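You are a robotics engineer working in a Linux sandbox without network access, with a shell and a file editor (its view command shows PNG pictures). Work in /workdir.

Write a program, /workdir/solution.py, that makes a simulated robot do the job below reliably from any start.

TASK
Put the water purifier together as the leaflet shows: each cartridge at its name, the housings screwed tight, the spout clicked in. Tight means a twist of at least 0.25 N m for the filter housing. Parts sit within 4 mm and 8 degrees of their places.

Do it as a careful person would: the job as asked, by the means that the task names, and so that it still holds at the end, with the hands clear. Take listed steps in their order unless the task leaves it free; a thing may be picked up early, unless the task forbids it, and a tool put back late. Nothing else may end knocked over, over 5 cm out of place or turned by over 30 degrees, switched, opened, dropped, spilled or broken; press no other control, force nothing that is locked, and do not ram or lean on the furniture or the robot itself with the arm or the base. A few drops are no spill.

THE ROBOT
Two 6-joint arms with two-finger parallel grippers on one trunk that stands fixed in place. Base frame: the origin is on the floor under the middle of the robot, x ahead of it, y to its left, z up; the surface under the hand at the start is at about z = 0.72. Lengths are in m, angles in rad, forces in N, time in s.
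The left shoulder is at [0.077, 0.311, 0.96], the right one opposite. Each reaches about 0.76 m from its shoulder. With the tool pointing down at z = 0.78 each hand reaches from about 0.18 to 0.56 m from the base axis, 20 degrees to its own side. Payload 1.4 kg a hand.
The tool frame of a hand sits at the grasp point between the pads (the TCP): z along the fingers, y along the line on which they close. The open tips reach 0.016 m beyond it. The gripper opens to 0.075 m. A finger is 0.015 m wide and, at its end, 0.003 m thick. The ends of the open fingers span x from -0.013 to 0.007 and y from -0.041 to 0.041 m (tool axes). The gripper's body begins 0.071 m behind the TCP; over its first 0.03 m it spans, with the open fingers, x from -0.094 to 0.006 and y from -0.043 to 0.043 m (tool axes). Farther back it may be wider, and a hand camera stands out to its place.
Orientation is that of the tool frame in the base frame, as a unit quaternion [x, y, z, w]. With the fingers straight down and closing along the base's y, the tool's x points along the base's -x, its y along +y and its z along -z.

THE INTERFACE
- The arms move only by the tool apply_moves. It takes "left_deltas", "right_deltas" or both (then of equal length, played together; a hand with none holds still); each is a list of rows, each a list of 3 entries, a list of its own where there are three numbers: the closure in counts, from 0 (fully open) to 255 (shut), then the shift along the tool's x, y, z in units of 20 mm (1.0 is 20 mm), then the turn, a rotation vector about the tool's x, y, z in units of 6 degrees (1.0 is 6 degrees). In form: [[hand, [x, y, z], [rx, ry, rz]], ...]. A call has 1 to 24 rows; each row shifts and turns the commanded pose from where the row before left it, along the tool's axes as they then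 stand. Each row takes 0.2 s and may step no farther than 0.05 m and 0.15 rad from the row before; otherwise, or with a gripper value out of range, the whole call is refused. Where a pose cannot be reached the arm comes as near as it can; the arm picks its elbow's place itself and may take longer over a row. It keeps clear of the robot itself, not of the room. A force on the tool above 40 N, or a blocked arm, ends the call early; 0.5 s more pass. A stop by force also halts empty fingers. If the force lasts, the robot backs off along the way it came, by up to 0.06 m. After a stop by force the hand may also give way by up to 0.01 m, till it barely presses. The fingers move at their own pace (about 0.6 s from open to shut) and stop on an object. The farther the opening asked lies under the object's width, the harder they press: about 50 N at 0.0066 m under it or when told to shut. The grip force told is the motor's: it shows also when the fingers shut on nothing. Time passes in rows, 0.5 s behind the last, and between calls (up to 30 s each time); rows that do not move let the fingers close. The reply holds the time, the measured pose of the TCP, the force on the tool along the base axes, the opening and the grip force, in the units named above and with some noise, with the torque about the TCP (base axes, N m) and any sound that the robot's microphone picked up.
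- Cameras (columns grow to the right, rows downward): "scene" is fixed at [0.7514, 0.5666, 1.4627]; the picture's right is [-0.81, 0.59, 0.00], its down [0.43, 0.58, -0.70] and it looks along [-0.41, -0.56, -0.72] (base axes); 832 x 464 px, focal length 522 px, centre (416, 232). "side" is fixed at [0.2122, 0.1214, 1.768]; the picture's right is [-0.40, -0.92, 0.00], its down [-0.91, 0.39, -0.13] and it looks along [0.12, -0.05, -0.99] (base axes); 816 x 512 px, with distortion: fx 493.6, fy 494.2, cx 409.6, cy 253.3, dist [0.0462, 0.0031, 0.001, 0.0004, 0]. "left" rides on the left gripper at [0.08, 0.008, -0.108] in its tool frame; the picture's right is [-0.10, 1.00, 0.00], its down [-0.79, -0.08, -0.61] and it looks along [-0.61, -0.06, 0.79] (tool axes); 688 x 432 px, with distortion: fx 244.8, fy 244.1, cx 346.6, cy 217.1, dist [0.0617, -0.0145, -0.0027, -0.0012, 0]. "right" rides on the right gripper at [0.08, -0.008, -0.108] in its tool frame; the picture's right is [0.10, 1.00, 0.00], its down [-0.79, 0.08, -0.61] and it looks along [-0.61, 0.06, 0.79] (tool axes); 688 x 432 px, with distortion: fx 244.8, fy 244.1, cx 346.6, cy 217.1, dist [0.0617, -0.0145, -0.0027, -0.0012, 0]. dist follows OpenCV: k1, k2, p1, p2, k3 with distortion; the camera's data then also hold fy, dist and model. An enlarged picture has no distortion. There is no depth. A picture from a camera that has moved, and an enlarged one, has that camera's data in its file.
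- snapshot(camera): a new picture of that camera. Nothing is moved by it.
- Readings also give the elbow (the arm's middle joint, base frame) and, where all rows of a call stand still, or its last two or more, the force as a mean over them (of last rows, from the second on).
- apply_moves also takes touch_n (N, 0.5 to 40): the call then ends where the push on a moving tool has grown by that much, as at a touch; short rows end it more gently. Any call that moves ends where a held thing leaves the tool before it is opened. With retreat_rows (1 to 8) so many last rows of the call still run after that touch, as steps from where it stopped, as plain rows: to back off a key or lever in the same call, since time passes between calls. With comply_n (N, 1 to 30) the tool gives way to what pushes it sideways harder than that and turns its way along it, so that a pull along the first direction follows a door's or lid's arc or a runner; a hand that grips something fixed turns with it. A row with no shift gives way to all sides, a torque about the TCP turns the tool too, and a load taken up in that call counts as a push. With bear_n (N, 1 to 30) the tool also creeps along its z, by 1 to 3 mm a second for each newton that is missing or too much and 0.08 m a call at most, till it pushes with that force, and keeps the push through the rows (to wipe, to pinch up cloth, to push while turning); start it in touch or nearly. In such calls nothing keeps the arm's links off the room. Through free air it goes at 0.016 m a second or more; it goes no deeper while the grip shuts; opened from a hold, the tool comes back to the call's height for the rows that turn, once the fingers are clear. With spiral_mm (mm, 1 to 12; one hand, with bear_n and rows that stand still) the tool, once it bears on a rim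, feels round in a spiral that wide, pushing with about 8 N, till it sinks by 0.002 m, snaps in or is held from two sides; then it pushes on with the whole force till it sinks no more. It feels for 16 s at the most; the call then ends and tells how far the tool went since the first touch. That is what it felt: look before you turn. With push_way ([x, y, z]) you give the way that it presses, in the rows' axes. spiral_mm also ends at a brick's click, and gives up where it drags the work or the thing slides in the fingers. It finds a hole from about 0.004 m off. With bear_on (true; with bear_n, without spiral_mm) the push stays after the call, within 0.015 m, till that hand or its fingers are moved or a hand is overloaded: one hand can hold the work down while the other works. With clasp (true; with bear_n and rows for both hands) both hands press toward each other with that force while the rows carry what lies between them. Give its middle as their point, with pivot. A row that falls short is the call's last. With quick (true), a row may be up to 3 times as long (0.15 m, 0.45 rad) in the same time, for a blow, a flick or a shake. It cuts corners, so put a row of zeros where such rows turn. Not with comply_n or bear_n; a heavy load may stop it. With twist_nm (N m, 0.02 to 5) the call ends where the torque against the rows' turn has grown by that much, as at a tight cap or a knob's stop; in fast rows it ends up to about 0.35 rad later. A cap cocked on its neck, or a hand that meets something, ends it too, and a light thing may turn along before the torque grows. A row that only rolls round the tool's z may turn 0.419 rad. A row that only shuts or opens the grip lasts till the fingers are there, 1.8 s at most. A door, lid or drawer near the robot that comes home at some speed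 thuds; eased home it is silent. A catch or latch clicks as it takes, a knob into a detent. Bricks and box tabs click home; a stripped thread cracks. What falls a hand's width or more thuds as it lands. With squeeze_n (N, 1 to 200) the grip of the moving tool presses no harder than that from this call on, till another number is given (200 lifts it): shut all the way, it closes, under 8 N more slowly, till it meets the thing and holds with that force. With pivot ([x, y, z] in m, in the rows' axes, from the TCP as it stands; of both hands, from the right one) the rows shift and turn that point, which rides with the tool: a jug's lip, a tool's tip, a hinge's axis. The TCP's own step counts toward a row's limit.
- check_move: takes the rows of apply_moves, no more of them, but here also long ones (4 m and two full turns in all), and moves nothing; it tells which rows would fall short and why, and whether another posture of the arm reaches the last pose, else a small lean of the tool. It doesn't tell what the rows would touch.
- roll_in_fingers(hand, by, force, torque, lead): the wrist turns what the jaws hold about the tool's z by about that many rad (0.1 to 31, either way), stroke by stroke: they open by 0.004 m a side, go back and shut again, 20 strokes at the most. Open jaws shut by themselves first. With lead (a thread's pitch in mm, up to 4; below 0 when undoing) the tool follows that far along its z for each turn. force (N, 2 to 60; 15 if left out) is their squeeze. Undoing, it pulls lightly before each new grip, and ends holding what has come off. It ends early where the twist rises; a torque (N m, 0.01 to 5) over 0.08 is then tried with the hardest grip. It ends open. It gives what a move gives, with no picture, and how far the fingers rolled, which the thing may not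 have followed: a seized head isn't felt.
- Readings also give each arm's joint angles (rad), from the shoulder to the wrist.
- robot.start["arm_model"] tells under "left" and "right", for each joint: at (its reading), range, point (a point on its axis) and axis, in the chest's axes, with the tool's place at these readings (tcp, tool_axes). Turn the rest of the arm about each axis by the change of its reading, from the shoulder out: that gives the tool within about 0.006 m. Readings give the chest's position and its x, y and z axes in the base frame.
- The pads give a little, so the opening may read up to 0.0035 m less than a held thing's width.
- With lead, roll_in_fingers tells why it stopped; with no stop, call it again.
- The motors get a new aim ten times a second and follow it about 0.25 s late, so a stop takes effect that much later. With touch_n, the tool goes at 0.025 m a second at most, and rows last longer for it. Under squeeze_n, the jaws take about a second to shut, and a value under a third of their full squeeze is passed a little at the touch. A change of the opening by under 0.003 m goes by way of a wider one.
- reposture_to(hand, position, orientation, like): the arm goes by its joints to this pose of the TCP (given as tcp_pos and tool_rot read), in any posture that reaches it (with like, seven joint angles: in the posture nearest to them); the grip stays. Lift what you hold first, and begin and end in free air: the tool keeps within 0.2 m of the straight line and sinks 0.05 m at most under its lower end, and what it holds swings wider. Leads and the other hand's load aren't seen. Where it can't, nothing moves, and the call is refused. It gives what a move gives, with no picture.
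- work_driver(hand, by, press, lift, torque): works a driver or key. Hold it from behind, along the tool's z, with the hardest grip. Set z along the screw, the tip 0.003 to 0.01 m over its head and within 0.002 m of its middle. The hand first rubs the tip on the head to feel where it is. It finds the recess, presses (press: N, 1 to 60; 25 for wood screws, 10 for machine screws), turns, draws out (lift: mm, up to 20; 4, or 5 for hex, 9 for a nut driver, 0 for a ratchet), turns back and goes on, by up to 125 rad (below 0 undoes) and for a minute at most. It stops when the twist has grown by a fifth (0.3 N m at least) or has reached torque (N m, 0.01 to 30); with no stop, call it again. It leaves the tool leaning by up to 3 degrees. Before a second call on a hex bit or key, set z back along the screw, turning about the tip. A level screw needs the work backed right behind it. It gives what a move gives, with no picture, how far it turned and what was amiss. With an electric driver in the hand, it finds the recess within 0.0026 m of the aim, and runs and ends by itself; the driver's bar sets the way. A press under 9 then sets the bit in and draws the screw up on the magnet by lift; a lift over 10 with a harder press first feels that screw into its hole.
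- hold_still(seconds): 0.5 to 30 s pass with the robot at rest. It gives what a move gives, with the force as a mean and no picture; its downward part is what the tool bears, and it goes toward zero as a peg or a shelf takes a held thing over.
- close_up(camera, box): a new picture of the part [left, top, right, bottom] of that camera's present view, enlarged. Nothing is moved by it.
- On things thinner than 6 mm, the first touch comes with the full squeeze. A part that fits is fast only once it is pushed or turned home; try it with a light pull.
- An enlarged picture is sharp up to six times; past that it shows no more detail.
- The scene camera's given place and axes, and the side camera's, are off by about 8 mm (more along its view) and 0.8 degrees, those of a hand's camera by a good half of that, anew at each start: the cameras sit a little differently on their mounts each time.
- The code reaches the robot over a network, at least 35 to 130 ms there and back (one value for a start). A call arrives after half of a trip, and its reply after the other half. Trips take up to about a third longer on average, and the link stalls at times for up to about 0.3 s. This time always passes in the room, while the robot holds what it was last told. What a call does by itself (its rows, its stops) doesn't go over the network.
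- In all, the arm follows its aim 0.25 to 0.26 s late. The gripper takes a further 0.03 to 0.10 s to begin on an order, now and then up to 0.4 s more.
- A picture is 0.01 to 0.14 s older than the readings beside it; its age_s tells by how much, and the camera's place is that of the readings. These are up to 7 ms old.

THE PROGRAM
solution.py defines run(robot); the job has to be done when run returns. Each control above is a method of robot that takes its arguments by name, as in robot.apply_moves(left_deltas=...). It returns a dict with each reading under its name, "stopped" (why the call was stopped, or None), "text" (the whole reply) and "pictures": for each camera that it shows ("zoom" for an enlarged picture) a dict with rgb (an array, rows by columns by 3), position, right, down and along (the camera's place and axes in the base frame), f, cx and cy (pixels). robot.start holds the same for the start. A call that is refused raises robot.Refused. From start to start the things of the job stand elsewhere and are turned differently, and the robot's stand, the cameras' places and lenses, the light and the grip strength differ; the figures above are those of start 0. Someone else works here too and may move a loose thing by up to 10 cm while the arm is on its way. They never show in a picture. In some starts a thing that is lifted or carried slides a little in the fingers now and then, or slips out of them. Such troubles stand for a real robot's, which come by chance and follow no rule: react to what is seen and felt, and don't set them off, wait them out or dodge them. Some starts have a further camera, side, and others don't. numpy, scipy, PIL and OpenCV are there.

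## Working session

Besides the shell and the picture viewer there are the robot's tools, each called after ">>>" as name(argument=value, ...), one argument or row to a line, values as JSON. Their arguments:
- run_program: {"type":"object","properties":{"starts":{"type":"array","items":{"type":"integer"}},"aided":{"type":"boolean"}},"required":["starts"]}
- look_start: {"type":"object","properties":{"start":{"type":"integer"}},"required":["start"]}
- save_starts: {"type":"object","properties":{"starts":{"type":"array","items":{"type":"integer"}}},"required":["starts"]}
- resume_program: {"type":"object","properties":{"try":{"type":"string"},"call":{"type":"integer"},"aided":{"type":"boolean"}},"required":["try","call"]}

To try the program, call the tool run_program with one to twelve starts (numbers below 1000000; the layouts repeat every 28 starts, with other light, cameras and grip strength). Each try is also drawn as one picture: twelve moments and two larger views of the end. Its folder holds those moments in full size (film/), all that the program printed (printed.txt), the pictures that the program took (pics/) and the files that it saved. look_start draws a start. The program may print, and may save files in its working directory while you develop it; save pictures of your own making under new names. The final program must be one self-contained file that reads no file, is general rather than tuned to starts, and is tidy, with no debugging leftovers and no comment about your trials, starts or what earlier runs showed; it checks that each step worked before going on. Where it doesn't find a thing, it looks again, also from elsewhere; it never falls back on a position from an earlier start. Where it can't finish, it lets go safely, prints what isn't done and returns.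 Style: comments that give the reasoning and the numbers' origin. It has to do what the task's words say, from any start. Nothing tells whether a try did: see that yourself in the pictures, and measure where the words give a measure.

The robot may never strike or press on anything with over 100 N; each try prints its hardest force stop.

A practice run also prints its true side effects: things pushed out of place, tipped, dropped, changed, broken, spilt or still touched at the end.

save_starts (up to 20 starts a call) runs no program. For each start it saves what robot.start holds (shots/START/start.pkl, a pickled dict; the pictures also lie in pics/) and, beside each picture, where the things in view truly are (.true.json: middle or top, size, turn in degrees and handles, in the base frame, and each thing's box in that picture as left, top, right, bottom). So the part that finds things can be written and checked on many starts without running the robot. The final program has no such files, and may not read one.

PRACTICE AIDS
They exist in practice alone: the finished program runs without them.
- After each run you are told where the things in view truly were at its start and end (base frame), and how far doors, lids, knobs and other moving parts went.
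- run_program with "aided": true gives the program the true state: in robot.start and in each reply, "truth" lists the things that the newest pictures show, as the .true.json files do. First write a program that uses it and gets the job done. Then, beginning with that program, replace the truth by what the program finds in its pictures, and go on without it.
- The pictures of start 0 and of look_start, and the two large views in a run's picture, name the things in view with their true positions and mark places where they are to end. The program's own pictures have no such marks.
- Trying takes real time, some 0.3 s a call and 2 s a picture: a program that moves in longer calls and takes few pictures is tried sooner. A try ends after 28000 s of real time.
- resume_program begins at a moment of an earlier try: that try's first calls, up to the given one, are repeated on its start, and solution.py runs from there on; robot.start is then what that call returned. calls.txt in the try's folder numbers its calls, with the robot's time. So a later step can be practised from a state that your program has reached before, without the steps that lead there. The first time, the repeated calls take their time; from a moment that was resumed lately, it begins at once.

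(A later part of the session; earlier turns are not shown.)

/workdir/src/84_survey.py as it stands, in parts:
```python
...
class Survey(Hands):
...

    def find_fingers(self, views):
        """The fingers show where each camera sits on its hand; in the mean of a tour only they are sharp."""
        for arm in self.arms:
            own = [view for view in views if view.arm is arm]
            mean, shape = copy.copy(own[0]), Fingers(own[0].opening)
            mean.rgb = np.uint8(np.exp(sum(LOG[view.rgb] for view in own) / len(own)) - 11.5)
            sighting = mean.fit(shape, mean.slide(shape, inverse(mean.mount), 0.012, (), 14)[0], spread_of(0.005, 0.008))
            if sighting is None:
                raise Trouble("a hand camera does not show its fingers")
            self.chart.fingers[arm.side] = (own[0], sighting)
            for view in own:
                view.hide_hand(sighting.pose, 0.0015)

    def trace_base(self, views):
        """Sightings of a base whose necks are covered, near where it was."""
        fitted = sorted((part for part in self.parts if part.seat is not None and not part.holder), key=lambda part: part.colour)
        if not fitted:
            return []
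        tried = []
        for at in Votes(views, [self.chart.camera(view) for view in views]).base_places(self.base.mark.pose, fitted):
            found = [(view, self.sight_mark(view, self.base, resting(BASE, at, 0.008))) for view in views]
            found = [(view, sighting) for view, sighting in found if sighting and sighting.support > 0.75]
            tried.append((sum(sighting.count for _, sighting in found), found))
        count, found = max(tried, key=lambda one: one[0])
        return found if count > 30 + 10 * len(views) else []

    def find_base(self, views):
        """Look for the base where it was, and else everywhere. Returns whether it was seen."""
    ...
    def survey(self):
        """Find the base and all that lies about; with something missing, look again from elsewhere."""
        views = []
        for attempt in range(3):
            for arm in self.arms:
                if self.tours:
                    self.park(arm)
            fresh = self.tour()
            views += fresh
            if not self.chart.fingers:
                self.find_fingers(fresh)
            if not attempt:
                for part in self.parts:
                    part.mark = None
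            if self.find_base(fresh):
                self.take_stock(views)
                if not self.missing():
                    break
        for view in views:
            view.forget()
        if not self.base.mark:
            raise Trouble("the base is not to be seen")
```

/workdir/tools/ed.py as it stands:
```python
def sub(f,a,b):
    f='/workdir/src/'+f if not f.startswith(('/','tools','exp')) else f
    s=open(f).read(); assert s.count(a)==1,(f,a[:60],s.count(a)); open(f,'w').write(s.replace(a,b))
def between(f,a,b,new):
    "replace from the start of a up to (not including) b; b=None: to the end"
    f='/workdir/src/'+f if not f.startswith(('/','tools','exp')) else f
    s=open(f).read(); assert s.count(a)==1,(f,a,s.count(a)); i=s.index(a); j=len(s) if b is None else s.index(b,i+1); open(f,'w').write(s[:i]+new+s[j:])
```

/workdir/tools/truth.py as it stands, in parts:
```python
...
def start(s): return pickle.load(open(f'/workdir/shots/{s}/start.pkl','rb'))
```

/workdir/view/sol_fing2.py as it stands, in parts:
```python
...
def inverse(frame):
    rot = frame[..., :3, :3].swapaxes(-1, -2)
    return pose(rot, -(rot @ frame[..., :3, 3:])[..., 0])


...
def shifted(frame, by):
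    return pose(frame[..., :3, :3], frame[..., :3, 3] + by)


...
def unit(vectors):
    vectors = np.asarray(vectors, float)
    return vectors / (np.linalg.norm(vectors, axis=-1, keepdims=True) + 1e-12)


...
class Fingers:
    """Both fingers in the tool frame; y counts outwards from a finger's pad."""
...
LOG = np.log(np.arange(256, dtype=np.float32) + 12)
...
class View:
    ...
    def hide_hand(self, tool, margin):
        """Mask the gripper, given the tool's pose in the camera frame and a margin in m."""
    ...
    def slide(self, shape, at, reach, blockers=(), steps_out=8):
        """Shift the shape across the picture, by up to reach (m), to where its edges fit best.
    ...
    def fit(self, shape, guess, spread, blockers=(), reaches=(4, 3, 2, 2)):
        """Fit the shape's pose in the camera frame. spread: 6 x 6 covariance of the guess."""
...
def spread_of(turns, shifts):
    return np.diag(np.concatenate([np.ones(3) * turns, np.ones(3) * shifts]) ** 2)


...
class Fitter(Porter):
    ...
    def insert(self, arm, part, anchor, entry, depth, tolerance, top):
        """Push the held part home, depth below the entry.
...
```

```bash
cd /workdir; export OMP_NUM_THREADS=1; python3 - <<'E'
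import sys; sys.path.insert(0,'tools')
from ed import *
between('84_survey.py','    def find_fingers','    def trace_base','''    def find_fingers(self, views):
        """The fingers show where each camera sits on its hand; in the mean of a tour only they are sharp."""
        found = {}
        for arm in self.arms:
            own = [view for view in views if view.arm is arm]
            mean, shape, given = copy.copy(own[0]), Fingers(own[0].opening), inverse(own[0].mount)
            mean.rgb = np.uint8(np.exp(sum(LOG[view.rgb] for view in own) / len(own)) - 11.5)
            # A camera is off most along its view, and at a wrong distance only one finger can be matched.
            starts = [mean.slide(shape, shifted(given, unit(given[:3, 3]) * depth), 0.015, (), 24)
                      for depth in np.linspace(-0.02, 0.02, 9)]
            sighting = mean.fit(shape, max(starts, key=lambda start: start[1])[0], spread_of(0.005, 0.008), (), (6, 4, 3, 2, 2))
            if sighting is None or sighting.support < 0.8:
                return False
            found[arm.side] = (own[0], sighting)
        self.chart.fingers = found
        for view in views:
            view.hide_hand(found[view.arm.side][1].pose, 0.0015)
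        return True

''')
sub('84_survey.py','''            if not self.chart.fingers:
                self.find_fingers(fresh)
            if not attempt:
                for part in self.parts:
                    part.mark = None
            if self.find_base(fresh):''','''            if not attempt:
                for part in self.parts:
                    part.mark = None
            if (self.chart.fingers or self.find_fingers(views)) and self.find_base(fresh):''')
E
cat tools/ed.py; grep -n "trace_base" -B3 src/84_survey.py | head -12; cat src/86_plan.py src/87_carry.py
```

```text
def sub(f,a,b):
    f='/workdir/src/'+f if not f.startswith(('/','tools','exp')) else f
    s=open(f).read(); assert s.count(a)==1,(f,a[:60],s.count(a)); open(f,'w').write(s.replace(a,b))
def between(f,a,b,new):
    "replace from the start of a up to (not including) b; b=None: to the end"
    f='/workdir/src/'+f if not f.startswith(('/','tools','exp')) else f
    s=open(f).read(); assert s.count(a)==1,(f,a,s.count(a)); i=s.index(a); j=len(s) if b is None else s.index(b,i+1); open(f,'w').write(s[:i]+new+s[j:])
66-            view.hide_hand(found[view.arm.side][1].pose, 0.0015)
67-        return True
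68-
69:    def trace_base(self, views):
--
83-        """Look for the base where it was, and else everywhere. Returns whether it was seen."""
84-        seen = self.base.mark and sum(self.observe(view, self.base) for view in views) > len(views) // 4
85-        if not seen:
86:            found = self.trace_base(views) or [(view, search_base(view, self.chart.camera(view))) for view in views]


# ---------------------------------------------------------------- planning

# One carry: the part is taken with the tool at take (in the part's frame), counts from then on as
# turned, is held by its grip's hold of that number, and goes to the pose place with the tool at put.
Carry = collections.namedtuple("Carry", "cost part arm take turned hold place put to_goal")
END_OVER_END = pose(about_x(math.pi), Z * 0.1)
LIFT, SET_DOWN_COST = 0.04, 1.2


class Planner(Survey):
    """Chooses arm and hold, and a place to set a part down where one hold cannot do it all."""

    # How far (m) the fingers may brush what is next to a part.
    brush = 0.0

    def around(self, arm, part, at):
        """The obstacles of a hand that holds the part at this pose. What the part stands in or on
        is no wider than the part, so it is not in the fingers' way."""
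        return [(frame, sizes) for frame, sizes in self.obstacles(arm, part, parked=True)
                if sizes[0] or length((frame - at)[:2, 3]) > 0.008]

    def strain(self, arm, part, at, tools, shifts=(0,), spare=0.008):
        """For a stack of tool poses at a part, the cost of going through these shifts of them with
        the fingers this much wider than the part."""
        on_tool, blocks = hand_balls(part.grip.width + spare), self.around(arm, part, at)
        costs = np.zeros(len(tools))
        for by in shifts:
            alive = np.flatnonzero(np.isfinite(costs))
            if len(alive):
                q = self.chart.joints(arm.side, shifted(tools, by)[alive])
                # Postures near one in which an attempt has failed cost more, so that the next one differs.
                shun = sum(np.exp(-((q - old) ** 2).sum(1) / 0.15) for other, old in self.shunned if other is arm)
                costs[alive] = np.maximum(costs[alive], shun + ease(q, self.clearance(arm, q, on_tool, blocks) + self.brush))
        # Beyond the sides of the work place lie other people's things, so the wrist had better stay high there.
        _, y, z = carry(tools, [-0.044, 0, -0.13]).T
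        return costs + 2 * ((abs(y) > 0.52) & (z < TABLE + 0.14))

    def blindness(self, part, at, tools):
        """The cost of having a fitted part or the trunk between the camera and the foot of this one."""
        blocks = [one for other, where in self.known(part) if other.seat is not None and length((where - at)[:2, 3]) > 0.02
                  for one in other.shape.blocks(where)]
        foot, cameras = at[:3, 3] + Z * 0.015, carry(tools, [0.08, 0, -0.108])
        lines = foot + np.linspace(0.1, 0.8, 8)[:, None] * (cameras - foot)[..., None, :]
        return 1.5 * np.clip(1 - gaps(lines, np.zeros(8), blocks + TRUNK[:1]).min(-1) / 0.01, 0, 2)

    def approaches(self, arm, part, at, tools):
        """The open hand comes and goes along its fingers or upright: the cost and the shift of the better way."""
        ways = np.array([-tools[:, :3, 2], np.tile(Z, (len(tools), 1))]) * part.grip.stand_off
        costs = np.array([self.strain(arm, part, at, tools, (way, way / 2)) for way in ways])
        return costs.min(0), ways[(costs[1] < costs[0] - 0.1).astype(int), np.arange(len(tools))]

    def table(self, part, at, spins, shifts, spare=0.008):
        """For each arm, hold and spin of the part about its axis: the cost of holding it there and
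        after these shifts, and the cost of getting there. Also the tool poses."""
        tools = at @ spins @ part.grip.holds[:, None]
        holding, coming = np.full((2, 2, *tools.shape[:2]), np.inf)
        for k, arm in enumerate(self.arms):
            alive = (leeway(backward(arm.side, tools)) > 0) & (tools[..., 2, 2] < 0.1) & (abs(tools[..., 2, 1]) < 0.7)
            holding[k, alive] = self.strain(arm, part, at, tools[alive], shifts, spare)
            alive = np.isfinite(holding[k])
            coming[k, alive] = self.approaches(arm, part, at, tools[alive])[0]
        return holding, coming, tools

    def options(self, part, at, rise=LIFT, fitting=False):
        """For each arm and hold, the cost and the tool pose of the best way to have the part at this
        pose and to take it straight up by rise."""
        *costs, tools = self.table(part, at, SPINS[:1] if part is self.spout else SPINS, (0, Z * rise, Z * rise / 2))
        # Fingers that close on a slant roll a lying part away.
        costs = np.maximum(*costs) + 3 * tools[..., 2, 1] ** 2
        if fitting:
            costs += part.grip.fitting_costs[:, None] + self.blindness(part, at, tools)
        return costs.min(2) + part.grip.costs, tools[np.arange(len(tools)), costs.argmin(2)]

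    def spots(self, room, count):
        """Places on the table that are flat and free within this radius, spread over the work space."""
        grid = Grid(0.004)
        free = self.bare.copy()
        for x, y, radius in self.vacated:
            free = np.maximum(free, radius - np.hypot(grid.x - x, grid.y - y))
        flat = (free > room) & (grid.x > 0.22) & (grid.x < 0.6) & (abs(grid.y) < 0.45)
        if not flat.any():
            return []
        points = np.column_stack([grid.x[flat], grid.y[flat], np.full(flat.sum(), TABLE + 0.01)])
        blocks = self.fixtures + TRUNK + [one for part, at in self.known() if not part.holder
                                          for one in part.shape.blocks(at)]
        gap = gaps(points, np.zeros(len(points)), blocks, 0.1) - room
        merit = np.minimum(free[flat] - room, 0.02) + 0.3 * gap - 0.06 * np.hypot(points[:, 0] - 0.33, points[:, 1])
        merit[gap < 0.005] = -np.inf
        chosen = []
        while len(chosen) < count and merit.max() > -np.inf:
            chosen.append(points[merit.argmax()] * [1, 1, 0])
            merit[np.hypot(*(points - chosen[-1])[:, :2].T) < 0.06] = -np.inf
        return chosen

    def rests(self, part, lying):
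        """Poses in which the part could be set down, each with its options."""
        if lying and len(part.tilts) == 1:
            return []
        if part is self.spout:
            # It stands nowhere but in its socket, where it can wait turned.
            poses = self.base.mark.pose @ upright(*BASE.socket, SPOUT_SEAT) @ SPINS[1:]
            return [(at, *self.options(part, at, fitting=True)) for at in poses]
        if lying:
            poses = [shifted(part.shape.stance(math.radians(part.tilts[1]), yaw, TABLE), spot)
                     for spot in self.spots(max(0.6 * part.shape.reach, 0.025), 4) for yaw in np.arange(8) * math.pi / 4]
        else:
            poses = [upright(x, y, TABLE) for x, y, _ in self.spots(part.shape.radius + 0.008, 12)]
        return [(at, *self.options(part, at)) for at in poses]

    def starts(self, part):
        """The ways to take a part: its frame's turn, and for each arm and hold the cost and the tool's pose."""
        if part.holder:
            costs = np.full((2, len(part.grip.holds)), np.inf)
            costs[self.arms.index(part.holder), part.hold] = 0
            return [(np.eye(4), costs, np.array([part.grip.holds] * 2))]
        at, found = self.where(part), []
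        for turned in (np.eye(4), END_OVER_END)[:1 + (part in self.cartridges)]:
            costs, tools = self.options(part, at @ turned)
            found.append((turned, costs, inverse(at) @ tools))
        return found

    def easiest(self, parts, goal, rise):
        kind = parts[0]
        starts = [(part, *start) for part in parts for start in self.starts(part) if np.isfinite(start[1]).any()]
        # An end is a pose, for each arm and hold the cost from there on and the tool's pose, and whether it is the goal.
        final = [] if goal is None else [(goal, *self.options(kind, goal, rise, fitting=True), True)]
        best, rests, ends = None, [], final
        for lying, good in ((None, 2.4), (False, 7), (True, 0)):
            if lying is not None:
                rests += self.rests(kind, lying) if starts else []
                for _ in range(3):
                    onward = np.min([costs for _, costs, _, _ in ends], 0) if final else None
                    ends = final + [(at, costs + SET_DOWN_COST + ((costs + onward).min() if final else 0), tools, False)
                                    for at, costs, tools in rests]
            for (part, turned, taking, takes), (place, putting, puts, to_goal) in itertools.product(starts, ends):
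                total = taking + putting
                arm, hold = np.unravel_index(total.argmin(), total.shape)
                if total[arm, hold] < (best.cost if best else np.inf):
                    best = Carry(total[arm, hold], part, self.arms[arm], takes[arm, hold], turned, hold,
                                 place, puts[arm, hold], to_goal)
            if best and best.cost < good:
                break
        return best

    def plan(self, parts, goal=None, rise=LIFT):
        """The first carry of the easiest way to get one of these like parts to a pose, or else to any
        place of rest."""
        for self.brush in (0, 0.004, 0.008):
            best = self.easiest(parts, goal, rise)
            if best:
                note("PLAN", best.part.name, best.cost, best.arm.name, math.degrees(best.part.grip.leans[best.hold]),
                     best.to_goal, best.place[:3, 3], round(math.degrees(heading((inverse(self.base.mark.pose) @ best.place)[:3, 0]))), best.place[2, 2], self.brush)
                return best
        raise Trouble(f"no hand can take the {parts[0].name} to its place")




# ---------------------------------------------------------------- carrying

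def about_place(at, radius, *heights):
    """Points around the axis of a pose."""
    return carry(at, np.vstack([circle(radius, height, 1)[0] for height in heights]))


class Porter(Planner):
    """Picks parts up, brings them to their places and sets them down."""

    def go_to_work(self, arm, tool, opening=None):
        self.tried = [(arm, self.chart.joints(arm.side, tool))]
        self.make_room(arm)
        self.travel(arm, tool, opening)
        arm.resync()

    def come_near(self, arm, part, tool, spare=0.016):
        """Bring the open hand to its stand-off from a tool pose at the part; returns the shift."""
        at = self.where(part)
        way = self.approaches(arm, part, at, tool[None])[1][0]
        if self.strain(arm, part, at, tool[None], (0, way / 2), spare + 0.004)[0] == np.inf:
            spare = 0.009
        self.go_to_work(arm, shifted(tool, way), part.grip.width + spare)
        return way

    def close_in(self, arm, tool, way):
        self.glide(arm, shifted(tool, unit(way) * 0.012))
        self.glide(arm, tool, 0.004)
        # Few tries: the hand may be touching something, and the fingers make up for what is left.
        self.settle(arm, tool, np.zeros(3), unit(way), 0.001, 5)

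    def grips(self, arm, part):
        """The pads give, so the opening reads up to 0.0035 m less than the width."""
        return abs(arm.opening - part.grip.width + 0.001) < 0.0035

    def close_on(self, arm, part, squeeze):
        """Returns whether the fingers have the part; if not, they open again."""
        arm.set_opening(0, squeeze)
        note("gripped", part.name, arm.opening, arm.reading("finger_force"))
        if self.grips(arm, part):
            return True
        # Too wide, they have met a flange or a board under the place; too narrow, they were above it.
        part.trim = np.clip(part.trim + math.copysign(0.0015, arm.opening - part.grip.width), -0.003, 0.003)
        arm.set_opening(min(max(arm.opening, part.grip.width) + 0.012, FULL_OPENING))
        return False

    def inspect(self, arm, part):
        """Look at a loose part from close by. Returns whether it lies as was thought."""
        before = part.mark.pose
        rivals, axis = part.rivals(before), 1 if part is self.spout else 2
        view = self.picture(arm, np.vstack([corners(part.shape, at, 0.03) for at in [before] + rivals[::4]]))
        rivals = [at for at in rivals if at[:3, axis] @ before[:3, axis] < 0.95]
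        if rivals:
            share, mark, _ = self.examine([view], part, rivals)
            if share > max(part.shape.plain - 0.1, self.examine([view], part, [before])[0] + 0.08):
                part.mark = mark
        seen = self.observe(view, part)
        view.forget()
        if not seen:
            part.mark = None
            raise Trouble(f"the {part.name} is not where it was")
        self.chart.solve()
        return length(self.offset(part, before)) < 0.012 and length((part.mark.pose - before)[:3, axis]) < 0.2

    def offset(self, part, place):
        return (self.where(part) - place)[:3, 3]

    def lift(self, arm, part, least=0.0):
        """Take the held part straight up, off whatever it stands in or over."""
        at = self.where(part)
        # Under a load the arm ends up to 0.01 m low, and the part may have slid.
        tops = [where[2, 3] + other.shape.height + 0.025 for other, where in self.known(part, self.base)
                if length(self.offset(part, where)[:2]) < 0.015]
        rise = max(least, max(tops + [TABLE + BASE.peg_top + 0.01]) - at[2, 3] if at[2, 2] > 0.9 else 0)
        if rise > 0:
            self.glide(arm, shifted(self.tool(arm), Z * rise))

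    def draw_spout(self, arm, part):
        """Lift the spout out of its block, which stands near a corner of a light board.

        Tilted away from the board's middle, the spout jams in its hole and lifts the board, so it is
        first leant the other way. If the block has come along all the same, the strip of wood in
        front of the spout's foot looks as it did before the lift.
        """
        def strip(view, at, margin):
            facing = about_z(heading(-self.offset(part, self.tool(arm) @ self.chart.on_hand(view))))
            x, y = np.meshgrid(np.arange(12 - margin, 36 + margin), np.arange(-30 - margin, 31 + margin))
            points = np.stack([x, y, 0 * x], -1) @ facing.T / 1000 + at[:3, 3] + Z * STORED_SPOUT.deep
            return view.probe(view.pixels(carry(inverse(self.chart.camera(view)), points)), 1.5)

        leant = upright(*part.origin[:3, 3], heading(part.origin[:3, 0])) @ pose(about_x(-0.01) @ about_y(-0.007))
        self.glide(arm, self.over(part, leant), 0.002)
        for _ in range(3):
            at = self.where(part)
            wood = strip(self.picture(arm, about_place(at, 0.05, 0, 0.02)), at, 0)
            self.lift(arm, part, LIFT)
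            view = self.picture(arm, about_place(self.where(part), 0.06, -LIFT, 0.02))
            stayed, came = (cv2.matchTemplate(strip(view, place, 4), wood, cv2.TM_CCOEFF_NORMED).max()
                            for place in (at, self.where(part)))
            note("BLOCK stayed", stayed, "came", came, np.array(arm.reading("wrist_force")))
            if came < max(stayed, 0.7):
                return
            with contextlib.suppress(Stopped):
                self.glide(arm, self.over(part, leant), 0.004)
            arm.relax()
        self.let_go(arm, part, self.where(part))
        raise Trouble("the spout sticks in its block")

    def pick(self, plan):
        """Grasp a part as planned, unless it lies otherwise or the fingers miss it. Returns whether it is held."""
        arm, part = plan.arm, plan.part
        way = self.come_near(arm, part, self.where(part) @ plan.take)
        as_thought = self.inspect(arm, part) if part.mark else not self.base_moved(arm)
        if not as_thought:
            return False
        at = self.where(part)
        self.close_in(arm, shifted(at @ plan.take, Z * part.trim), way)
        if not self.close_on(arm, part, part.grip.squeeze):
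            self.shunned += self.tried
            part.mark = part.mark and resting(part.shape, at, 0.005)
            self.back_off(arm, part)
            return False
        in_hand = inverse(self.tool(arm)) @ at @ plan.turned
        # The pads have pushed the part to the middle, and turned all but the thin ring square to them.
        pinch = Z * carry(part.grip.holds[plan.hold], part.grip.pad)[2]
        square = np.eye(3) if part.shape is RING else swing(in_hand[:3, 2], unit(in_hand[:3, 2] * [1, 0, 1]))
        part.in_hand = pose(square @ in_hand[:3, :3], carry(in_hand, pinch) * [1, 0, 1]) @ pose(at=-pinch)
        part.holder, part.hold, part.origin, part.grasp, part.mark = arm, plan.hold, at, part.in_hand, None
        if part is self.spout:
            part.shape = SPOUT_FOOT
        elif stands(at) and part.shape is not RING:
            self.vacated.append((*at[:2, 3], part.shape.radius + 0.012))
        return True

    def unhand(self, part):
        part.holder = None
        if part is self.spout:
            part.shape = STORED_SPOUT if part.seat is None else SPOUT

    def let_go(self, arm, part, at):
        """Open the hand and take it away from a part that rests at this pose."""
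        arm.set_opening(part.grip.width + 0.011)
        self.unhand(part)
        part.mark = resting(part.shape, at, 0.003)
        self.back_off(arm, part)

    def back_off(self, arm, part):
        tool = self.tool(arm)
        self.glide(arm, shifted(tool, self.approaches(arm, part, self.where(part), tool[None])[1][0]), 0.01)

    def set_down(self, arm, part, place, put):
        sunk = max((place - put @ part.in_hand)[2, 3], 0)
        self.go_to_work(arm, shifted(put, Z * (LIFT + sunk)))
        self.find_held(arm, part)
        self.glide(arm, self.over(part, place, 0.016), 0.008)
        # A board may lie under it: the soft joints make up for its 0.008 m.
        self.glide(arm, self.over(part, place, -0.003), 0.003)
        note("set down", part.name, (self.where(part) - place)[:3, 3] * 1e3, np.array(arm.reading("wrist_force")))
        arm.relax()
        self.let_go(arm, part, self.where(part))

    def base_moved(self, arm):
        """Check on the base: from where the hand is, and if it does not show there, from above."""
        before, views = self.base.mark.pose, []
        seen = self.look(arm, None, [self.base])
        while not seen and len(views) < 3:
            views.append(self.peer(about_place(before, 0.2, 0), views))
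            seen = self.find_base(views)
        for view in views:
            view.forget()
        if not seen:
            raise Trouble("the base is not where it was")
        step = difference(self.base.mark.pose, before)
        return length(step[3:]) > 0.015 or length(step[:3]) > 0.1

    def find_held(self, arm, part):
        """Look for the held part where it was taken, and else all round the fingers."""
        top = min(part.shape.height, 0.1)
        return any(self.look(arm, about_place(self.where(part), part.shape.radius + margin, -margin, top + margin), [part], True)
                   for margin in (0.012, 0.04))

    def check_held(self, arm, part):
        """A part that has slid by 15 mm or pivoted by 17 degrees has to be taken afresh."""
        if self.find_held(arm, part):
            moved = part.grip.holds[part.hold] @ part.in_hand
            if part is self.spout or moved[2, 2] > 0.955 and abs(moved[2, 3]) < 0.015:
                return
        raise Trouble(f"the {part.name} has slipped in the fingers")

    def porch(self, arm, part, hover):
        """A tool pose beside this one over the base, from which a housing that has slid down in the
        fingers is seen before it can sweep the plug off."""
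        turns = np.add.outer([0, 0.5, -0.5], [math.pi / 2, -math.pi / 2]).ravel()
        shifts = about_z(turns) @ self.base.mark.pose[:3, 0] * 0.075
        at, tools, balls = hover @ part.in_hand, np.array([hover] * len(turns)), part.carried_balls()
        gap = gaps(carry(shifted(tools, shifts), balls[:, :3]), balls[:, 3], self.obstacles(arm, parked=True)).min(1)
        costs = (self.strain(arm, part, at, tools, (shifts, shifts / 2)) + 2 * abs(np.cos(turns))
                 + 8 * np.linalg.norm(self.offset(part, at) - shifts, axis=1) + np.where(gap > -0.025, -40 * gap, np.inf))
        note("PORCH", costs)
        return shifted(hover, shifts[costs.argmin()]) if costs.min() < np.inf else hover

    def fetch(self, parts, seat, rise):
        """Get one of these like parts into a hand, by rise over a seat on the base (a housing: beside
        that place; the spout: perhaps turned). Returns the arm and the part."""
        for _ in range(10):
            held = [part for part in parts if part.holder]
            plan = self.plan(held or parts, self.base.mark.pose @ seat, rise)
            arm, part, hover = plan.arm, plan.part, shifted(plan.put, Z * rise)
            picked = not held and self.pick(plan)
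            if picked and part is self.spout and part.seat is None:
                self.draw_spout(arm, part)
            elif picked:
                self.lift(arm, part, LIFT)
            if part.holder and not plan.to_goal and part is not self.spout:
                self.set_down(arm, part, plan.place, plan.put)
            elif part.holder:
                stop = self.porch(arm, part, hover) if part.shape is HOUSING else hover
                self.go_to_work(arm, stop)
                if not self.base_moved(arm):
                    if length((self.tool(arm) - stop)[:3, 3]) > 0.025:
                        self.go_to_work(arm, stop)
                    self.check_held(arm, part)
                    return arm, part
        raise Trouble(f"the {parts[0].name} does not get to its place")
```

```bash
cd /workdir; cat src/88_fit.py src/90_job.py src/70_parts.py
```

```text
# ---------------------------------------------------------------- fitting the parts

def at_height(seat, height):
    return pose(seat[:3, :3], [*seat[:2, 3], height])


class Fitter(Porter):
    """Puts parts on and into the base. Seats and entries are poses on the thing that takes the part."""

    def align(self, arm, part, anchor, entry, height, tolerance, top):
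        """Hold the part this high over an entry of the anchor; returns how high it is. Each picture
        shows both, up to top over the part's foot, so the arm's own errors drop out.

        The thin spout is aimed along the arc on which the shoulder alone lowers it, since no other
        joint has to break loose on that way.
        """
        for _ in range(8):
            place, way = self.where(anchor) @ entry, arm.fall(part.in_hand[:3, 3]) if part is self.spout else -Z
            way = way / -way[2]
            if length(self.offset(part, place)[:2]) > 0.006:
                # Coming down on a slant, it could catch on the outside of the rim.
                self.settle(arm, self.over(part, place, height + 0.015), part.in_hand[:3, 3], Z, 0.003, 2)
            self.settle(arm, self.over(part, shifted(place, -way * height)), part.in_hand[:3, 3], unit(way), 0.7 * tolerance)
            seen = self.look(arm, about_place(place, 0.034, -0.005, height + top), [part, anchor])
            if anchor not in seen and not self.look(arm, None, [anchor]):
                raise Trouble(f"the {anchor.name} is not where it was")
            off = self.offset(part, self.where(anchor) @ entry)
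            miss = length(off + way * off[2])
            note("ALIGN", part.name, (off + way * off[2])[:2] * 1e3, off[2] * 1e3, np.degrees(self.where(part)[:2, 2]), len(seen))
            if miss < tolerance and abs(off[2] - height) < 0.0022:
                break
        if miss > 2 * tolerance + 0.0005:
            raise Trouble(f"the {part.name} does not come to rest over its place")
        return off[2]

    def push(self, arm, part, place, depth, **options):
        """Aim the held part this far below a pose; returns how deep it got. The joints are soft
        (0.35 N a mm), so a part that meets a rim is pressed with a few newtons only."""
        self.glide(arm, self.over(part, place, -depth), 0.003, **options)
        note("PUSH", part.name, depth, self.offset(part, place) * 1e3, np.array(arm.reading("wrist_force")))
        return -self.offset(part, place)[2]

    def insert(self, arm, part, anchor, entry, depth, tolerance, top):
        """Push the held part home, depth below the entry.

        Aimed 12 mm in, a part that stands on the rim reads as under 7 mm in and one that has entered
        as over 9. On the rim it creeps towards the shoulder, so most tries aim a little farther out.
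        """
        beyond = np.zeros(3)
        for out in (0.0002, 0.0012, 0, 0.002, -0.001, 0.001, 0, -0.002):
            aside = beyond + out * unit((self.where(part)[:3, 3] - shoulder(arm.side)) * [1, 1, 0])
            aim = shifted(entry, aside @ self.where(anchor)[:3, :3])
            height = self.align(arm, part, anchor, aim, 0.003, tolerance, top)
            if part is self.spout:
                arm.dip((height + 0.004) / -arm.fall(part.in_hand[:3, 3])[2])
            rim = at_height(self.where(part), (self.where(anchor) @ aim)[2, 3])
            if self.push(arm, part, rim, 0.012) > 0.0075:
                for force in (None, -4 * Z):
                    if self.push(arm, part, at_height(self.where(part), rim[2, 3]), depth + 0.001, force=force) > depth - 0.0025:
                        return
            else:
                beyond = self.depth_error(arm, part, anchor, entry, top)
            self.push(arm, part, at_height(self.where(part), rim[2, 3]), -0.005)
        raise Trouble(f"the {part.name} does not go in")

    def depth_error(self, arm, part, anchor, entry, top):
        """The camera is least sure of how far away a part is. If one that stands on the rim seems
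        to be under it (by more than the chamfer's 1.5 mm), it is seen that much too far away."""
        arm.relax()
        self.look(arm, about_place(self.where(anchor) @ entry, 0.034, -0.005, top), [part, anchor])
        under = -self.offset(part, self.where(anchor) @ entry)[2] - 0.0015
        sight = self.offset(part, self.tool(arm) @ self.chart.on_hand(self.lenses[arm]))
        note("UNDER", under * 1e3, self.offset(part, self.where(anchor) @ entry) * 1e3)
        return unit(sight) * np.clip(under, -0.003, 0.006)

    def find_at(self, part, seat, arm=None):
        """Look for a part at a seat: with this arm where it is, then from above until the part is
        seen to sit there. Its mark tells what was found."""
        # Meanwhile it counts as seated, for it may hide the base and be in an arm's way.
        views, before, part.seat, part.mark = [], part.seat, seat, None
        try:
            while len(views) < 3 and not (part.mark and self.sits(part, seat)):
                points = corners(part.shape, self.base.mark.pose @ seat, 0.015)
                views.append(self.picture(arm, points) if arm and not views else self.peer(points, views))
                self.spot(views[-1], part, part.shape.plain - 0.06 - 0.04 * len(views))
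        finally:
            part.seat = before

    def spot(self, view, part, least):
        """Bring the base and a part at its seat up to date, if this share of its outline shows."""
        if self.observe(view, self.base):
            self.chart.solve()
        if part.mark:
            self.observe(view, part)
        else:
            place = self.where(part)
            share, mark, fits = self.examine([view], part, part.rivals(place) if part.shape is RING else [place])
            if share > least:
                part.mark = mark
                self.chart.add(view, mark, fits[0][1])
        self.chart.solve()
        view.forget()

    def release(self, arm, part, seat):
        self.let_go(arm, part, self.base.mark.pose @ seat)
        self.find_at(part, seat, arm)

    def sits(self, part, seat):
        """The task allows 4 mm and 8 degrees. A plug has up to 2.8 mm of play, with its cartridge's.
        A housing that has stayed on the neck's rim is 3.5 mm or more off at half its height."""
        off = inverse(self.base.mark.pose @ seat) @ part.mark.pose
        note("SITS", part.name, off[:3, 3] * 1e3, np.degrees(off[:2, 2]), math.degrees(heading(off[:3, 0])))
        aside = length(carry(off, HOUSING.middle * (part.shape is HOUSING))[:2])
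        wide, high = {PLUG: (0.0035, 0.0025), HOUSING: (0.0024, 0.0035)}.get(part.shape, (0.0025, 0.0025))
        return aside < wide and abs(off[2, 3]) < high and off[2, 2] > 0.9976

    def fitted_at(self, parts, seat):
        return next((part for part in parts if part.seat is not None and length((part.seat - seat)[:2, 3]) < 0.02), None)

    def amiss_at(self, parts, seat):
        """Those of these parts that are in a hand, or at the seat without being fitted."""
        return [part for part in parts if part.holder or part.mark and length(self.offset(part, self.base.mark.pose @ seat)[:2]) < 0.04]

    def put_ring(self, rings, seat):
        """The ring has 0.6 mm of play and wedges when pushed, so it is let fall from just over the rim."""
        rim = at_height(seat, BASE.neck_top)
        arm, part = self.fetch(rings, shifted(rim, Z * 0.002), 0.025)
        self.align(arm, part, self.base, rim, 0.003, 0.0003, 0.012)
        self.release(arm, part, seat)

    def put_cartridge(self, cartridges, seat):
        arm, part = self.fetch(cartridges, seat, 0.04)
        self.insert(arm, part, self.base, at_height(seat, BASE.peg_top), BASE.peg_top - CARTRIDGE_SEAT, 0.0006, 0.04)
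        arm.relax()
        self.release(arm, part, seat)

    def put_plug(self, plugs, seat):
        """The plug is aimed at the cartridge's own top, which has 1.4 mm of play on the base."""
        arm, part = self.fetch(plugs, seat, 0.03)
        host = self.fitted_at(self.cartridges, seat)
        host.mark = resting(host.shape, self.where(host), 0.002, 0.0003)
        try:
            top = host.shape.height
            self.insert(arm, part, host, pose(at=Z * top), CARTRIDGE_SEAT + top - PLUG_SEAT, 0.0004, 0.03)
            host.seat = inverse(self.base.mark.pose) @ host.mark.pose
        finally:
            host.mark = None
        arm.relax()
        self.release(arm, part, seat)

    def check_plug(self, seat):
        """A plug lies loose in its cartridge, and cannot be seen once the housing is on."""
        plug = self.fitted_at(self.plugs, seat)
        self.find_at(plug, plug.seat)
        seen, plug.mark = plug.mark, None
        if not seen:
            plug.seat = None
            raise Trouble("an end plug has come off its cartridge")

    def lower_housing(self, housings, seat):
        """Bring a housing down over its plug, where there is 5 mm of play. Returns the arm and the part."""
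        self.link.heard = ""
        self.check_plug(seat)
        rim, above = at_height(seat, BASE.neck_top), PLUG_SEAT + PLUG.height + 0.016
        arm, part = self.fetch(housings, at_height(seat, 0.04), above - 0.04)
        self.settle(arm, self.over(part, self.base.mark.pose @ rim, above - BASE.neck_top), part.in_hand[:3, 3], Z, 0.002)
        self.check_held(arm, part)
        if "thud" in self.link.heard:
            raise Trouble("something has fallen, perhaps the plug")
        self.settle(arm, self.over(part, self.base.mark.pose @ rim, above - BASE.neck_top), part.in_hand[:3, 3], Z, 0.001)
        for height in (0.07, 0.012):
            if self.push(arm, part, self.base.mark.pose @ rim, -height) < -height - 0.008:
                raise Trouble("the housing does not go over its cartridge")
        return arm, part

    def retake_housing(self, part, seat):
        """Ease a housing that has stayed on its neck's rim off it. Returns the arm and the part."""
        for _ in range(3):
            plan = self.plan([part], self.where(part), 0.02)
            if self.pick(plan._replace(take=inverse(plan.place) @ plan.put) if plan.to_goal else plan):
                if not plan.to_goal or length(self.offset(part, self.base.mark.pose @ seat)) > 0.012:
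                    break
                # It may have caught in the thread, so it is turned back as it rises.
                self.glide(plan.arm, shifted(about_axis(self.where(part)[:3, 3], self.tool(plan.arm), 0.15), Z * 0.006), 0.004)
                self.check_held(plan.arm, part)
                return plan.arm, part
        raise Trouble("the housing is not on its neck")

    def put_housing(self, housings, seat):
        """A push would drift onto the neck's rim, so the housing is let fall the last 5 mm."""
        amiss = self.amiss_at(housings, seat)
        arm, part = self.retake_housing(amiss[0], seat) if amiss else self.lower_housing(housings, seat)
        self.align(arm, part, self.base, at_height(seat, BASE.neck_top), 0.003, 0.0008, 0.14)
        self.release(arm, part, seat)

    def put_spout(self, seat):
        """The catch also keeps it from turning. Where no hand can take it from its block to stand
        square, it first goes in turned, and is then drawn out and put in again with a new hold."""
        if self.where(self.spout) is None:
            raise Trouble("the spout is not to be seen")
        arm, part = self.fetch([self.spout], seat, 0.04)
        self.link.heard, part.seat = "", seat @ pose(about_z(self.yaw_on_base(part)))
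        self.insert(arm, part, self.base, at_height(seat, BASE.socket_top), BASE.socket_top - SPOUT_SEAT, 0.0006, 0.1)
        self.click_in(arm)
        part.seat = seat @ pose(about_z(self.yaw_on_base(part)))
        try:
            self.let_go(arm, part, self.base.mark.pose @ part.seat)
            part.seat = seat @ pose(about_z(self.see_heading(part)))
        finally:
            part.mark = None

    def see_heading(self, part):
        """Views from above tell which way the fitted spout points, but one alone may be 4 degrees off."""
        views, yaws = [], []
        while len(yaws) < 3 and len(views) < 5:
            part.mark = None
            views.append(self.peer(corners(SPOUT, self.where(part), 0.015), views))
            self.spot(views[-1], part, SPOUT.plain - 0.12)
            if part.mark:
                yaws.append(self.yaw_on_base(part))
        note("SPOUT YAW", np.degrees(yaws), math.degrees(np.median(yaws or [0])))
        return np.median(yaws or [self.yaw_on_base(part)])

    def spout_is_in(self):
        """Its heading is seen to about 2 degrees, which leaves 5.5 of the 8 that are allowed."""
        spout = self.spout
        return spout.seat is not None and not spout.holder and self.clicked() and abs(self.yaw_on_base(spout)) < math.radians(5.5)

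    def clicked(self):
        """The spout's catch snaps as it takes and pops as it lets go."""
        return self.link.heard.rfind("snap") > self.link.heard.rfind("pop")

    def click_in(self, arm):
        """Press harder and harder until the catch snaps; past 12 N the spout pivots in the fingers."""
        for force in (4, 8, 12):
            if not self.clicked():
                self.glide(arm, shifted(self.tool(arm), -0.002 * Z), 0.003, force=-force * Z)
                note("CLICK", force, self.clicked(), np.array(arm.reading("wrist_force")))
        arm.relax()
        if not self.clicked():
            raise Trouble("the spout does not click in")

    def yaw_on_base(self, part):
        return heading((inverse(self.base.mark.pose) @ self.where(part))[:3, 0])

    def install(self, parts, seat, put):
        """Have one of these like parts put at the seat, and see it there."""
        lost = [part for part in self.missing() if part in parts]
        if lost:
            # It may have slipped into its place, where a survey does not look.
            self.find_at(lost[0], seat)
        for attempt in range(5):
            loose = [part for part in parts if part.mark or part.holder]
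            # A part that is in the hand, or amiss at the seat, has to be dealt with first.
            first = self.amiss_at(parts, seat)[:1]
            if first and first[0].mark and self.sits(first[0], seat):
                first[0].seat, first[0].mark = seat, None
                return
            if not first and (attempt or not loose):
                raise Trouble(f"the {parts[0].name} is not to be seen")
            if attempt < 4:
                put(first or loose, seat)
        raise Trouble(f"the {parts[0].name} does not sit right")


# ---------------------------------------------------------------- the job

class Job(Turner):
    def to_do(self):
        """The leaflet's steps that are left; within each, the neck that is hardest to reach comes first."""
        def reach(neck):
            return min(length(carry(self.base.mark.pose, [*BASE.necks[neck], 0]) - shoulder(side)) for side in SIDE.values())

        necks = sorted(range(3), key=reach, reverse=True) if self.base.mark else range(3)
        steps = [] if self.bare is not None else [("find the parts", self.survey)]
        for height, put in ((RING_SEAT, self.put_ring), (CARTRIDGE_SEAT, self.put_cartridge),
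                            (PLUG_SEAT, self.put_plug), (THREAD_START, self.put_housing)):
            for neck in necks:
                # The labels read sediment, carbon, mineral, towards the socket.
                parts = {RING_SEAT: self.rings, CARTRIDGE_SEAT: self.cartridges[neck:neck + 1],
                         PLUG_SEAT: self.plugs, THREAD_START: self.housings}[height]
                seat = upright(*BASE.necks[neck], height)
                fitted = self.fitted_at(parts, seat)
                if not fitted:
                    steps.append((f"fit the {parts[0].name} at neck {neck + 1}", self.install, parts, seat, put))
                if parts is self.housings and not (fitted and fitted.tight):
                    steps.append((f"tighten the housing at neck {neck + 1}", self.tighten, seat))
        if not self.spout_is_in():
            steps.append(("click the spout in, arch to the front", self.put_spout, upright(*BASE.socket, SPOUT_SEAT)))
        return steps

    def free_hands(self):
        """Set down what the hands still hold, and open them. The spout cannot stand, so it is kept."""
        for arm in self.arms:
            part = self.held_by(arm)
            if part and not self.grips(arm, part):
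                self.unhand(part)
            elif part:
                self.lift(arm, part)
                if part is not self.spout:
                    plan = self.plan([part])
                    self.set_down(arm, part, plan.place, plan.put)
            if not self.held_by(arm) and arm.closure == 255:
                arm.relax()
                arm.set_opening(arm.opening + 0.013)

    def attempt(self, mishaps, step, *arguments):
        """Do a step; after mishaps, first free the hands and take stock if need be. Returns whether it worked."""
        try:
            if mishaps and self.bare is not None:
                self.free_hands()
                if (self.missing() or mishaps > 1) and not self.spout.holder:
                    self.survey()
            step(*arguments)
        except Trouble as trouble:
            print(f"Mishap: {trouble}.")
            note("TROUBLE", str(trouble))
            self.shunned += self.tried
            return False
        self.tried, self.shunned = [], []
        return True

    def put_spout_back(self):
        arm, part = self.spout.holder, self.spout
        if arm:
            self.travel(arm, part.origin @ pose(at=Z * LIFT) @ inverse(part.in_hand))
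            self.push(arm, part, part.origin, 0.001)
            self.let_go(arm, part, part.origin)

    def leave(self):
        for step in (self.free_hands, self.put_spout_back, *(functools.partial(self.park, arm) for arm in self.arms)):
            try:
                step()
            except Trouble as trouble:
                print(f"While clearing away: {trouble}.")

    def work(self):
        tries, mishaps = collections.Counter(), 0
        while self.to_do():
            name, *step = self.to_do()[0]
            tries[name] += 1
            if tries[name] > 6:
                break
            note("=====", name, self.link.readings["time_s"])
            mishaps = 0 if self.attempt(mishaps, *step) else mishaps + 1
        self.leave()
        left = "; ".join(step[0] for step in self.to_do())
        print(f"Not done: {left}." if left else "The purifier is put together.")


def run(robot):
    Job(Link(robot)).work()
# ---------------------------------------------------------------- the parts and how they are held

# Heights of the fitted parts' feet over the table, from fits to pictures. A housing comes to rest
# on the start of its thread and goes down 7 mm in three turns.
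RING_SEAT, CARTRIDGE_SEAT, PLUG_SEAT, SPOUT_SEAT = 0.03, 0.031, 0.1195, 0.032
THREAD_START, HOUSING_SEAT = 0.042, 0.035
TIP_CORNERS = np.array([[0.006, 0, -0.003], [0.006, 0, 0.0155], [-0.0023, 0, 0.0156], [-0.0122, 0, 0.0069]])
SPINS = pose(about_z(np.radians(np.arange(0, 360, 10))))


class Grip:
    """Holds are poses of the tool in the part's frame: a height on its axis that lies at the point
    pad between the fingers, and a lean about the line on which they close.

    A lean of 10 to 25 degrees lets the camera see the foot of the part best. Leaning the other
    way, or so far that the place under the foot leaves the picture, a hold cannot fit the part.
    """

    def __init__(self, width, squeeze, stand_off, places, leans, spins=(0,), by_tips=False):
        self.width, self.squeeze, self.stand_off, self.pad = width, squeeze, stand_off, places[0][1]
        holds, leaning, costs = [], [], []
        for (height, pad, cost), lean, spin in itertools.product(places, np.radians(leans), np.radians(spins)):
            rot = hand_axes(spin, lean)
            lowest = ((TIP_CORNERS - pad) @ rot[2]).min() if by_tips else 0
            hold = pose(rot, Z * (height - lowest) - rot @ pad)
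            # The gripper's body begins 0.071 m behind the TCP.
            if by_tips or carry(inverse(hold), circle(width / 2, 0, 1)[0])[:, 2].min() > -0.062:
                holds.append(hold)
                leaning.append(lean)
                costs.append(cost)
        self.holds, self.leans, self.costs = np.array(holds), np.array(leaning), np.array(costs)
        # The camera sits at x = 0.08, z = -0.108 in the tool frame and sees slopes x / z of up to 0.04.
        under = carry(inverse(self.holds), circle(max(width / 2, 0.02), -0.02, 1)[0])
        slopes = ((under[..., 0] - 0.08) / (under[..., 2] + 0.108)).max(1)
        costs = 2 * np.maximum(0.15 - self.leans, 0) + 2.5 * np.maximum(self.leans - 0.42, 0) + 8 * np.maximum(slopes + 0.03, 0)
        self.fitting_costs = np.where((self.leans >= 0) & (self.leans < 1.1) & (slopes < 0.04), costs, np.inf)


LEANS = [-135, -120, -105, -90, -75, -60, -45, -30, -15, 0, 10, 20, 30, 40, 50, 60, 75, 90, 105, 120, 135]
# Points between the pads, in the middle of their width, from deep in the hand to near the tips.
DEEP, MIDDLE, SHALLOW, TIP = np.array([[-0.004, 0, -0.001], [-0.003, 0, 0.004], [0, 0, 0.009], [0.001, 0, 0.012]])
RING_GRIP = Grip(0.055, 45, 0.03, [(-0.001, TIP, 0), (0.0015, TIP, 0.5)], [0, 10, 20, 30, 40], by_tips=True)
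PLUG_GRIP = Grip(0.015, 20, 0.035, [(0.0185, SHALLOW, 0)], LEANS[3:-1], by_tips=True)
CARTRIDGE_GRIP = Grip(0.0346, 25, 0.055, [(0.07, MIDDLE, 0), (0.05, MIDDLE, 0.1), (0.05, SHALLOW, 0.4)], LEANS[1:-1])
HOUSING_GRIP = Grip(0.0512, 45, 0.065, [(0.108, DEEP, 0), (0.075, DEEP, 0.15), (0.066, SHALLOW, 0.4)], LEANS)
SPOUT_GRIP = Grip(0.008, 50, 0.075, [(0.152, DEEP, 0)], [0, 10, 20, 25, 30, 34], [-90, 90])
# Its socket is so small that it just shows at the last two leans, which reach 25 and 45 mm farther.
SPOUT_GRIP.fitting_costs[-4:] = 2.5, 2.5, 6, 6
# From the arch's side, the spout's own tail hides its foot unless the hand leans by 20 degrees or better more.
SPOUT_GRIP.fitting_costs += np.select([SPOUT_GRIP.holds[:, 1, 0] > 0, SPOUT_GRIP.leans > 0.4, SPOUT_GRIP.leans > 0.3], [0, 0.2, 0.8], np.inf)


class Part:
    """A part lies about (mark), has been fitted (seat, a pose on the base), or is in a hand (holder,
    hold): it came from origin, the pads took it in the pose grasp, and it was last seen at in_hand.

    tilts are those of its axis (degrees) at which it can rest, floors the heights it may rest on.
    """

    def __init__(self, name, shape, grip=None, colour=None, tilts=(0,), floors=(TABLE + 0.004,)):
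        self.name, self.shape, self.grip, self.colour, self.tilts, self.floors = name, shape, grip, colour, tilts, floors
        self.mark = self.holder = self.hold = self.in_hand = self.grasp = self.origin = self.seat = None
        self.turns, self.trim, self.tight = 0.0, 0.0, False

    def carried_balls(self):
        """In the tool frame. A housing is heavy and smooth, so it gets room to slide down in the fingers."""
        balls = self.shape.balls()
        return moved_balls(self.in_hand, np.vstack([balls, balls[0] - [0, 0, 0.03, 0]]) if self.shape is HOUSING else balls)

    def stances(self, yaws):
        """Its poses at rest around the origin, with this many headings of a tilted axis."""
        return [self.shape.stance(math.radians(tilt), yaw, floor) for tilt in self.tilts for floor in self.floors
                for yaw in np.arange(yaws if tilt % 180 else 1) * 2 * math.pi / yaws]

    def rivals(self, at):
        """The poses that colour alone cannot tell from this one."""
        middle = carry(at, self.shape.middle)
        if isinstance(self.shape, Spout):
            return list(about_axis(at[:3, 3], at, np.radians(np.arange(0, 360, 15))))
        if self.shape is PLUG:
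            return [shifted(stance, middle * [1, 1, 0]) for stance in self.stances(12)]
        if self.shape is RING and middle[2] > TABLE + 0.024:
            # On a neck it may be wedged (by up to 8 degrees) or hang from the rim (16).
            return [upright(*middle[:2], TABLE + BASE.top)] + [
                shifted(RING.stance(tilt, yaw, TABLE + BASE.top), middle * [1, 1, 0])
                for tilt in np.radians([8, 16]) for yaw in np.arange(8) * math.pi / 4]
        if abs(at[2, 2]) > 0.5:
            return [at]
        turns = np.add.outer([0, math.pi] if self.shape is HOUSING else [0], [-0.13, 0, 0.13]).ravel()
        return list(about_axis(middle, at, turns))


def ease(q, gap):
    """Cost of a posture from its room to the joint limits and to other things (m), a bent wrist, and
    an arm that is stretched out or across the chest, where it is hard to move by a millimetre."""
    room = leeway(q)
    costs = (0.03 / np.maximum(room - 0.04, 1e-3) + 0.004 / (np.abs(gap) + 0.002)
             + 0.25 * (q[..., 4] - math.pi / 2) ** 2 + 0.03 * q[..., 5] ** 2
             + 10 * np.maximum(1.1 - q[..., 2], 0) ** 3 + 3 * np.maximum(q[..., 0] - 0.9, 0) ** 2)
    return np.where((room > 0.07) & (gap > 0), costs, np.inf)
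```

```bash
cd /workdir; cat tools/nt.sh; grep -n "TROUBLE\|=====" runs/035_start14/notes.txt | cut -c1-120; ls runs/035_start14; cat runs/035_start14/printed.txt | tail -20
```

```text
#!/bin/sh
# notes of a run between two call numbers
awk -v a=$2 -v b=$3 '$1+0>=a && $1+0<=b' /workdir/runs/$1/notes.txt | cut -c1-${4:-170}
1:0 ===== find the parts 0
494:102 ===== fit the seal ring at neck 3 206.7
531:135 ===== fit the seal ring at neck 2 248.9
567:180 ===== fit the seal ring at neck 1 302.9
603:213 ===== fit the mineral cartridge at neck 3 344.4
633:242 ===== fit the carbon cartridge at neck 2 385.5
658:270 ===== fit the sediment cartridge at neck 1 426.4
675:277 TROUBLE the sediment cartridge is not to be seen
677:277 ===== fit the sediment cartridge at neck 1 441.8
1082:407 ===== fit the end plug at neck 3 667.5
1131:443 ===== fit the end plug at neck 2 717.7
1174:488 ===== fit the end plug at neck 1 777.6
1185:491 TROUBLE the end plug is not where it was
1187:491 ===== fit the end plug at neck 1 784.1
1464:565 TROUBLE the end plug is not where it was
1466:565 ===== fit the end plug at neck 1 913.9
1633:615 TROUBLE the end plug is not where it was
1635:615 ===== fit the end plug at neck 1 1006
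1783:648 TROUBLE the end plug is not where it was
1785:648 ===== fit the end plug at neck 1 1080
2047:723 TROUBLE the end plug is not where it was
2049:723 ===== fit the end plug at neck 1 1212
2321:799 TROUBLE the end plug is not where it was
calls.txt
film
film.png
fit_0018.jpg
fit_0020.jpg
fit_0022.jpg
fit_0024.jpg
fit_0027.jpg
fit_0031.jpg
fit_0050.jpg
fit_0052.jpg
fit_0054.jpg
fit_0057.jpg
fit_0059.jpg
fit_0062.jpg
fit_0064.jpg
fit_0067.jpg
fit_0070.jpg
fit_0073.jpg
fit_0092.jpg
fit_0094.jpg
fit_0097.jpg
fit_0099.jpg
fit_0102.jpg
fit_0106.jpg
fit_0114.jpg
fit_0115.jpg
fit_0123.jpg
fit_0127.jpg
fit_0132.jpg
fit_0135.jpg
fit_0138.jpg
fit_0147.jpg
fit_0148.jpg
fit_0162.jpg
fit_0175.jpg
fit_0177.jpg
fit_0180.jpg
fit_0183.jpg
fit_0191.jpg
fit_0192.jpg
fit_0201.jpg
fit_0205.jpg
fit_0210.jpg
fit_0213.jpg
fit_0218.jpg
fit_0227.jpg
fit_0228.jpg
fit_0232.jpg
fit_0236.jpg
fit_0242.jpg
fit_0245.jpg
fit_0255.jpg
fit_0256.jpg
fit_0264.jpg
fit_0270.jpg
fit_0273.jpg
fit_0275.jpg
fit_0277.jpg
fit_0296.jpg
fit_0298.jpg
fit_0301.jpg
fit_0305.jpg
fit_0309.jpg
fit_0313.jpg
fit_0332.jpg
fit_0334.jpg
fit_0336.jpg
fit_0339.jpg
fit_0342.jpg
fit_0344.jpg
fit_0363.jpg
fit_0368.jpg
fit_0376.jpg
fit_0377.jpg
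fit_0384.jpg
fit_0397.jpg
fit_0401.jpg
fit_0407.jpg
fit_0413.jpg
fit_0422.jpg
fit_0423.jpg
fit_0429.jpg
fit_0430.jpg
fit_0434.jpg
fit_0435.jpg
fit_0437.jpg
fit_0443.jpg
fit_0449.jpg
fit_0459.jpg
fit_0460.jpg
fit_0471.jpg
fit_0476.jpg
fit_0482.jpg
fit_0488.jpg
fit_0491.jpg
fit_0510.jpg
fit_0512.jpg
fit_0531.jpg
fit_0533.jpg
fit_0535.jpg
fit_0537.jpg
fit_0539.jpg
fit_0541.jpg
fit_0560.jpg
fit_0565.jpg
fit_0584.jpg
fit_0586.jpg
fit_0605.jpg
fit_0607.jpg
fit_0609.jpg
fit_0615.jpg
fit_0634.jpg
fit_0636.jpg
fit_0639.jpg
fit_0642.jpg
fit_0648.jpg
fit_0667.jpg
fit_0669.jpg
fit_0688.jpg
fit_0690.jpg
fit_0692.jpg
fit_0694.jpg
fit_0696.jpg
fit_0699.jpg
fit_0718.jpg
fit_0723.jpg
fit_0742.jpg
fit_0744.jpg
fit_0763.jpg
fit_0765.jpg
fit_0767.jpg
fit_0769.jpg
fit_0772.jpg
fit_0775.jpg
fit_0794.jpg
fit_0799.jpg
fits.pkl
log.pkl
notes.txt
pics
printed.txt
solution.py
Mishap: the sediment cartridge is not to be seen.
Mishap: the end plug is not where it was.
Mishap: the end plug is not where it was.
Mishap: the end plug is not where it was.
Mishap: the end plug is not where it was.
Mishap: the end plug is not where it was.
Mishap: the end plug is not where it was.
Not done: fit the end plug at neck 1; fit the housing at neck 3; tighten the housing at neck 3; fit the housing at neck 2; tighten the housing at neck 2; fit the housing at neck 1; tighten the housing at neck 1; click the spout in, arch to the front.
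time 1355.5 calls 801 800 wall 1436 robot 1258 cpu 143
```

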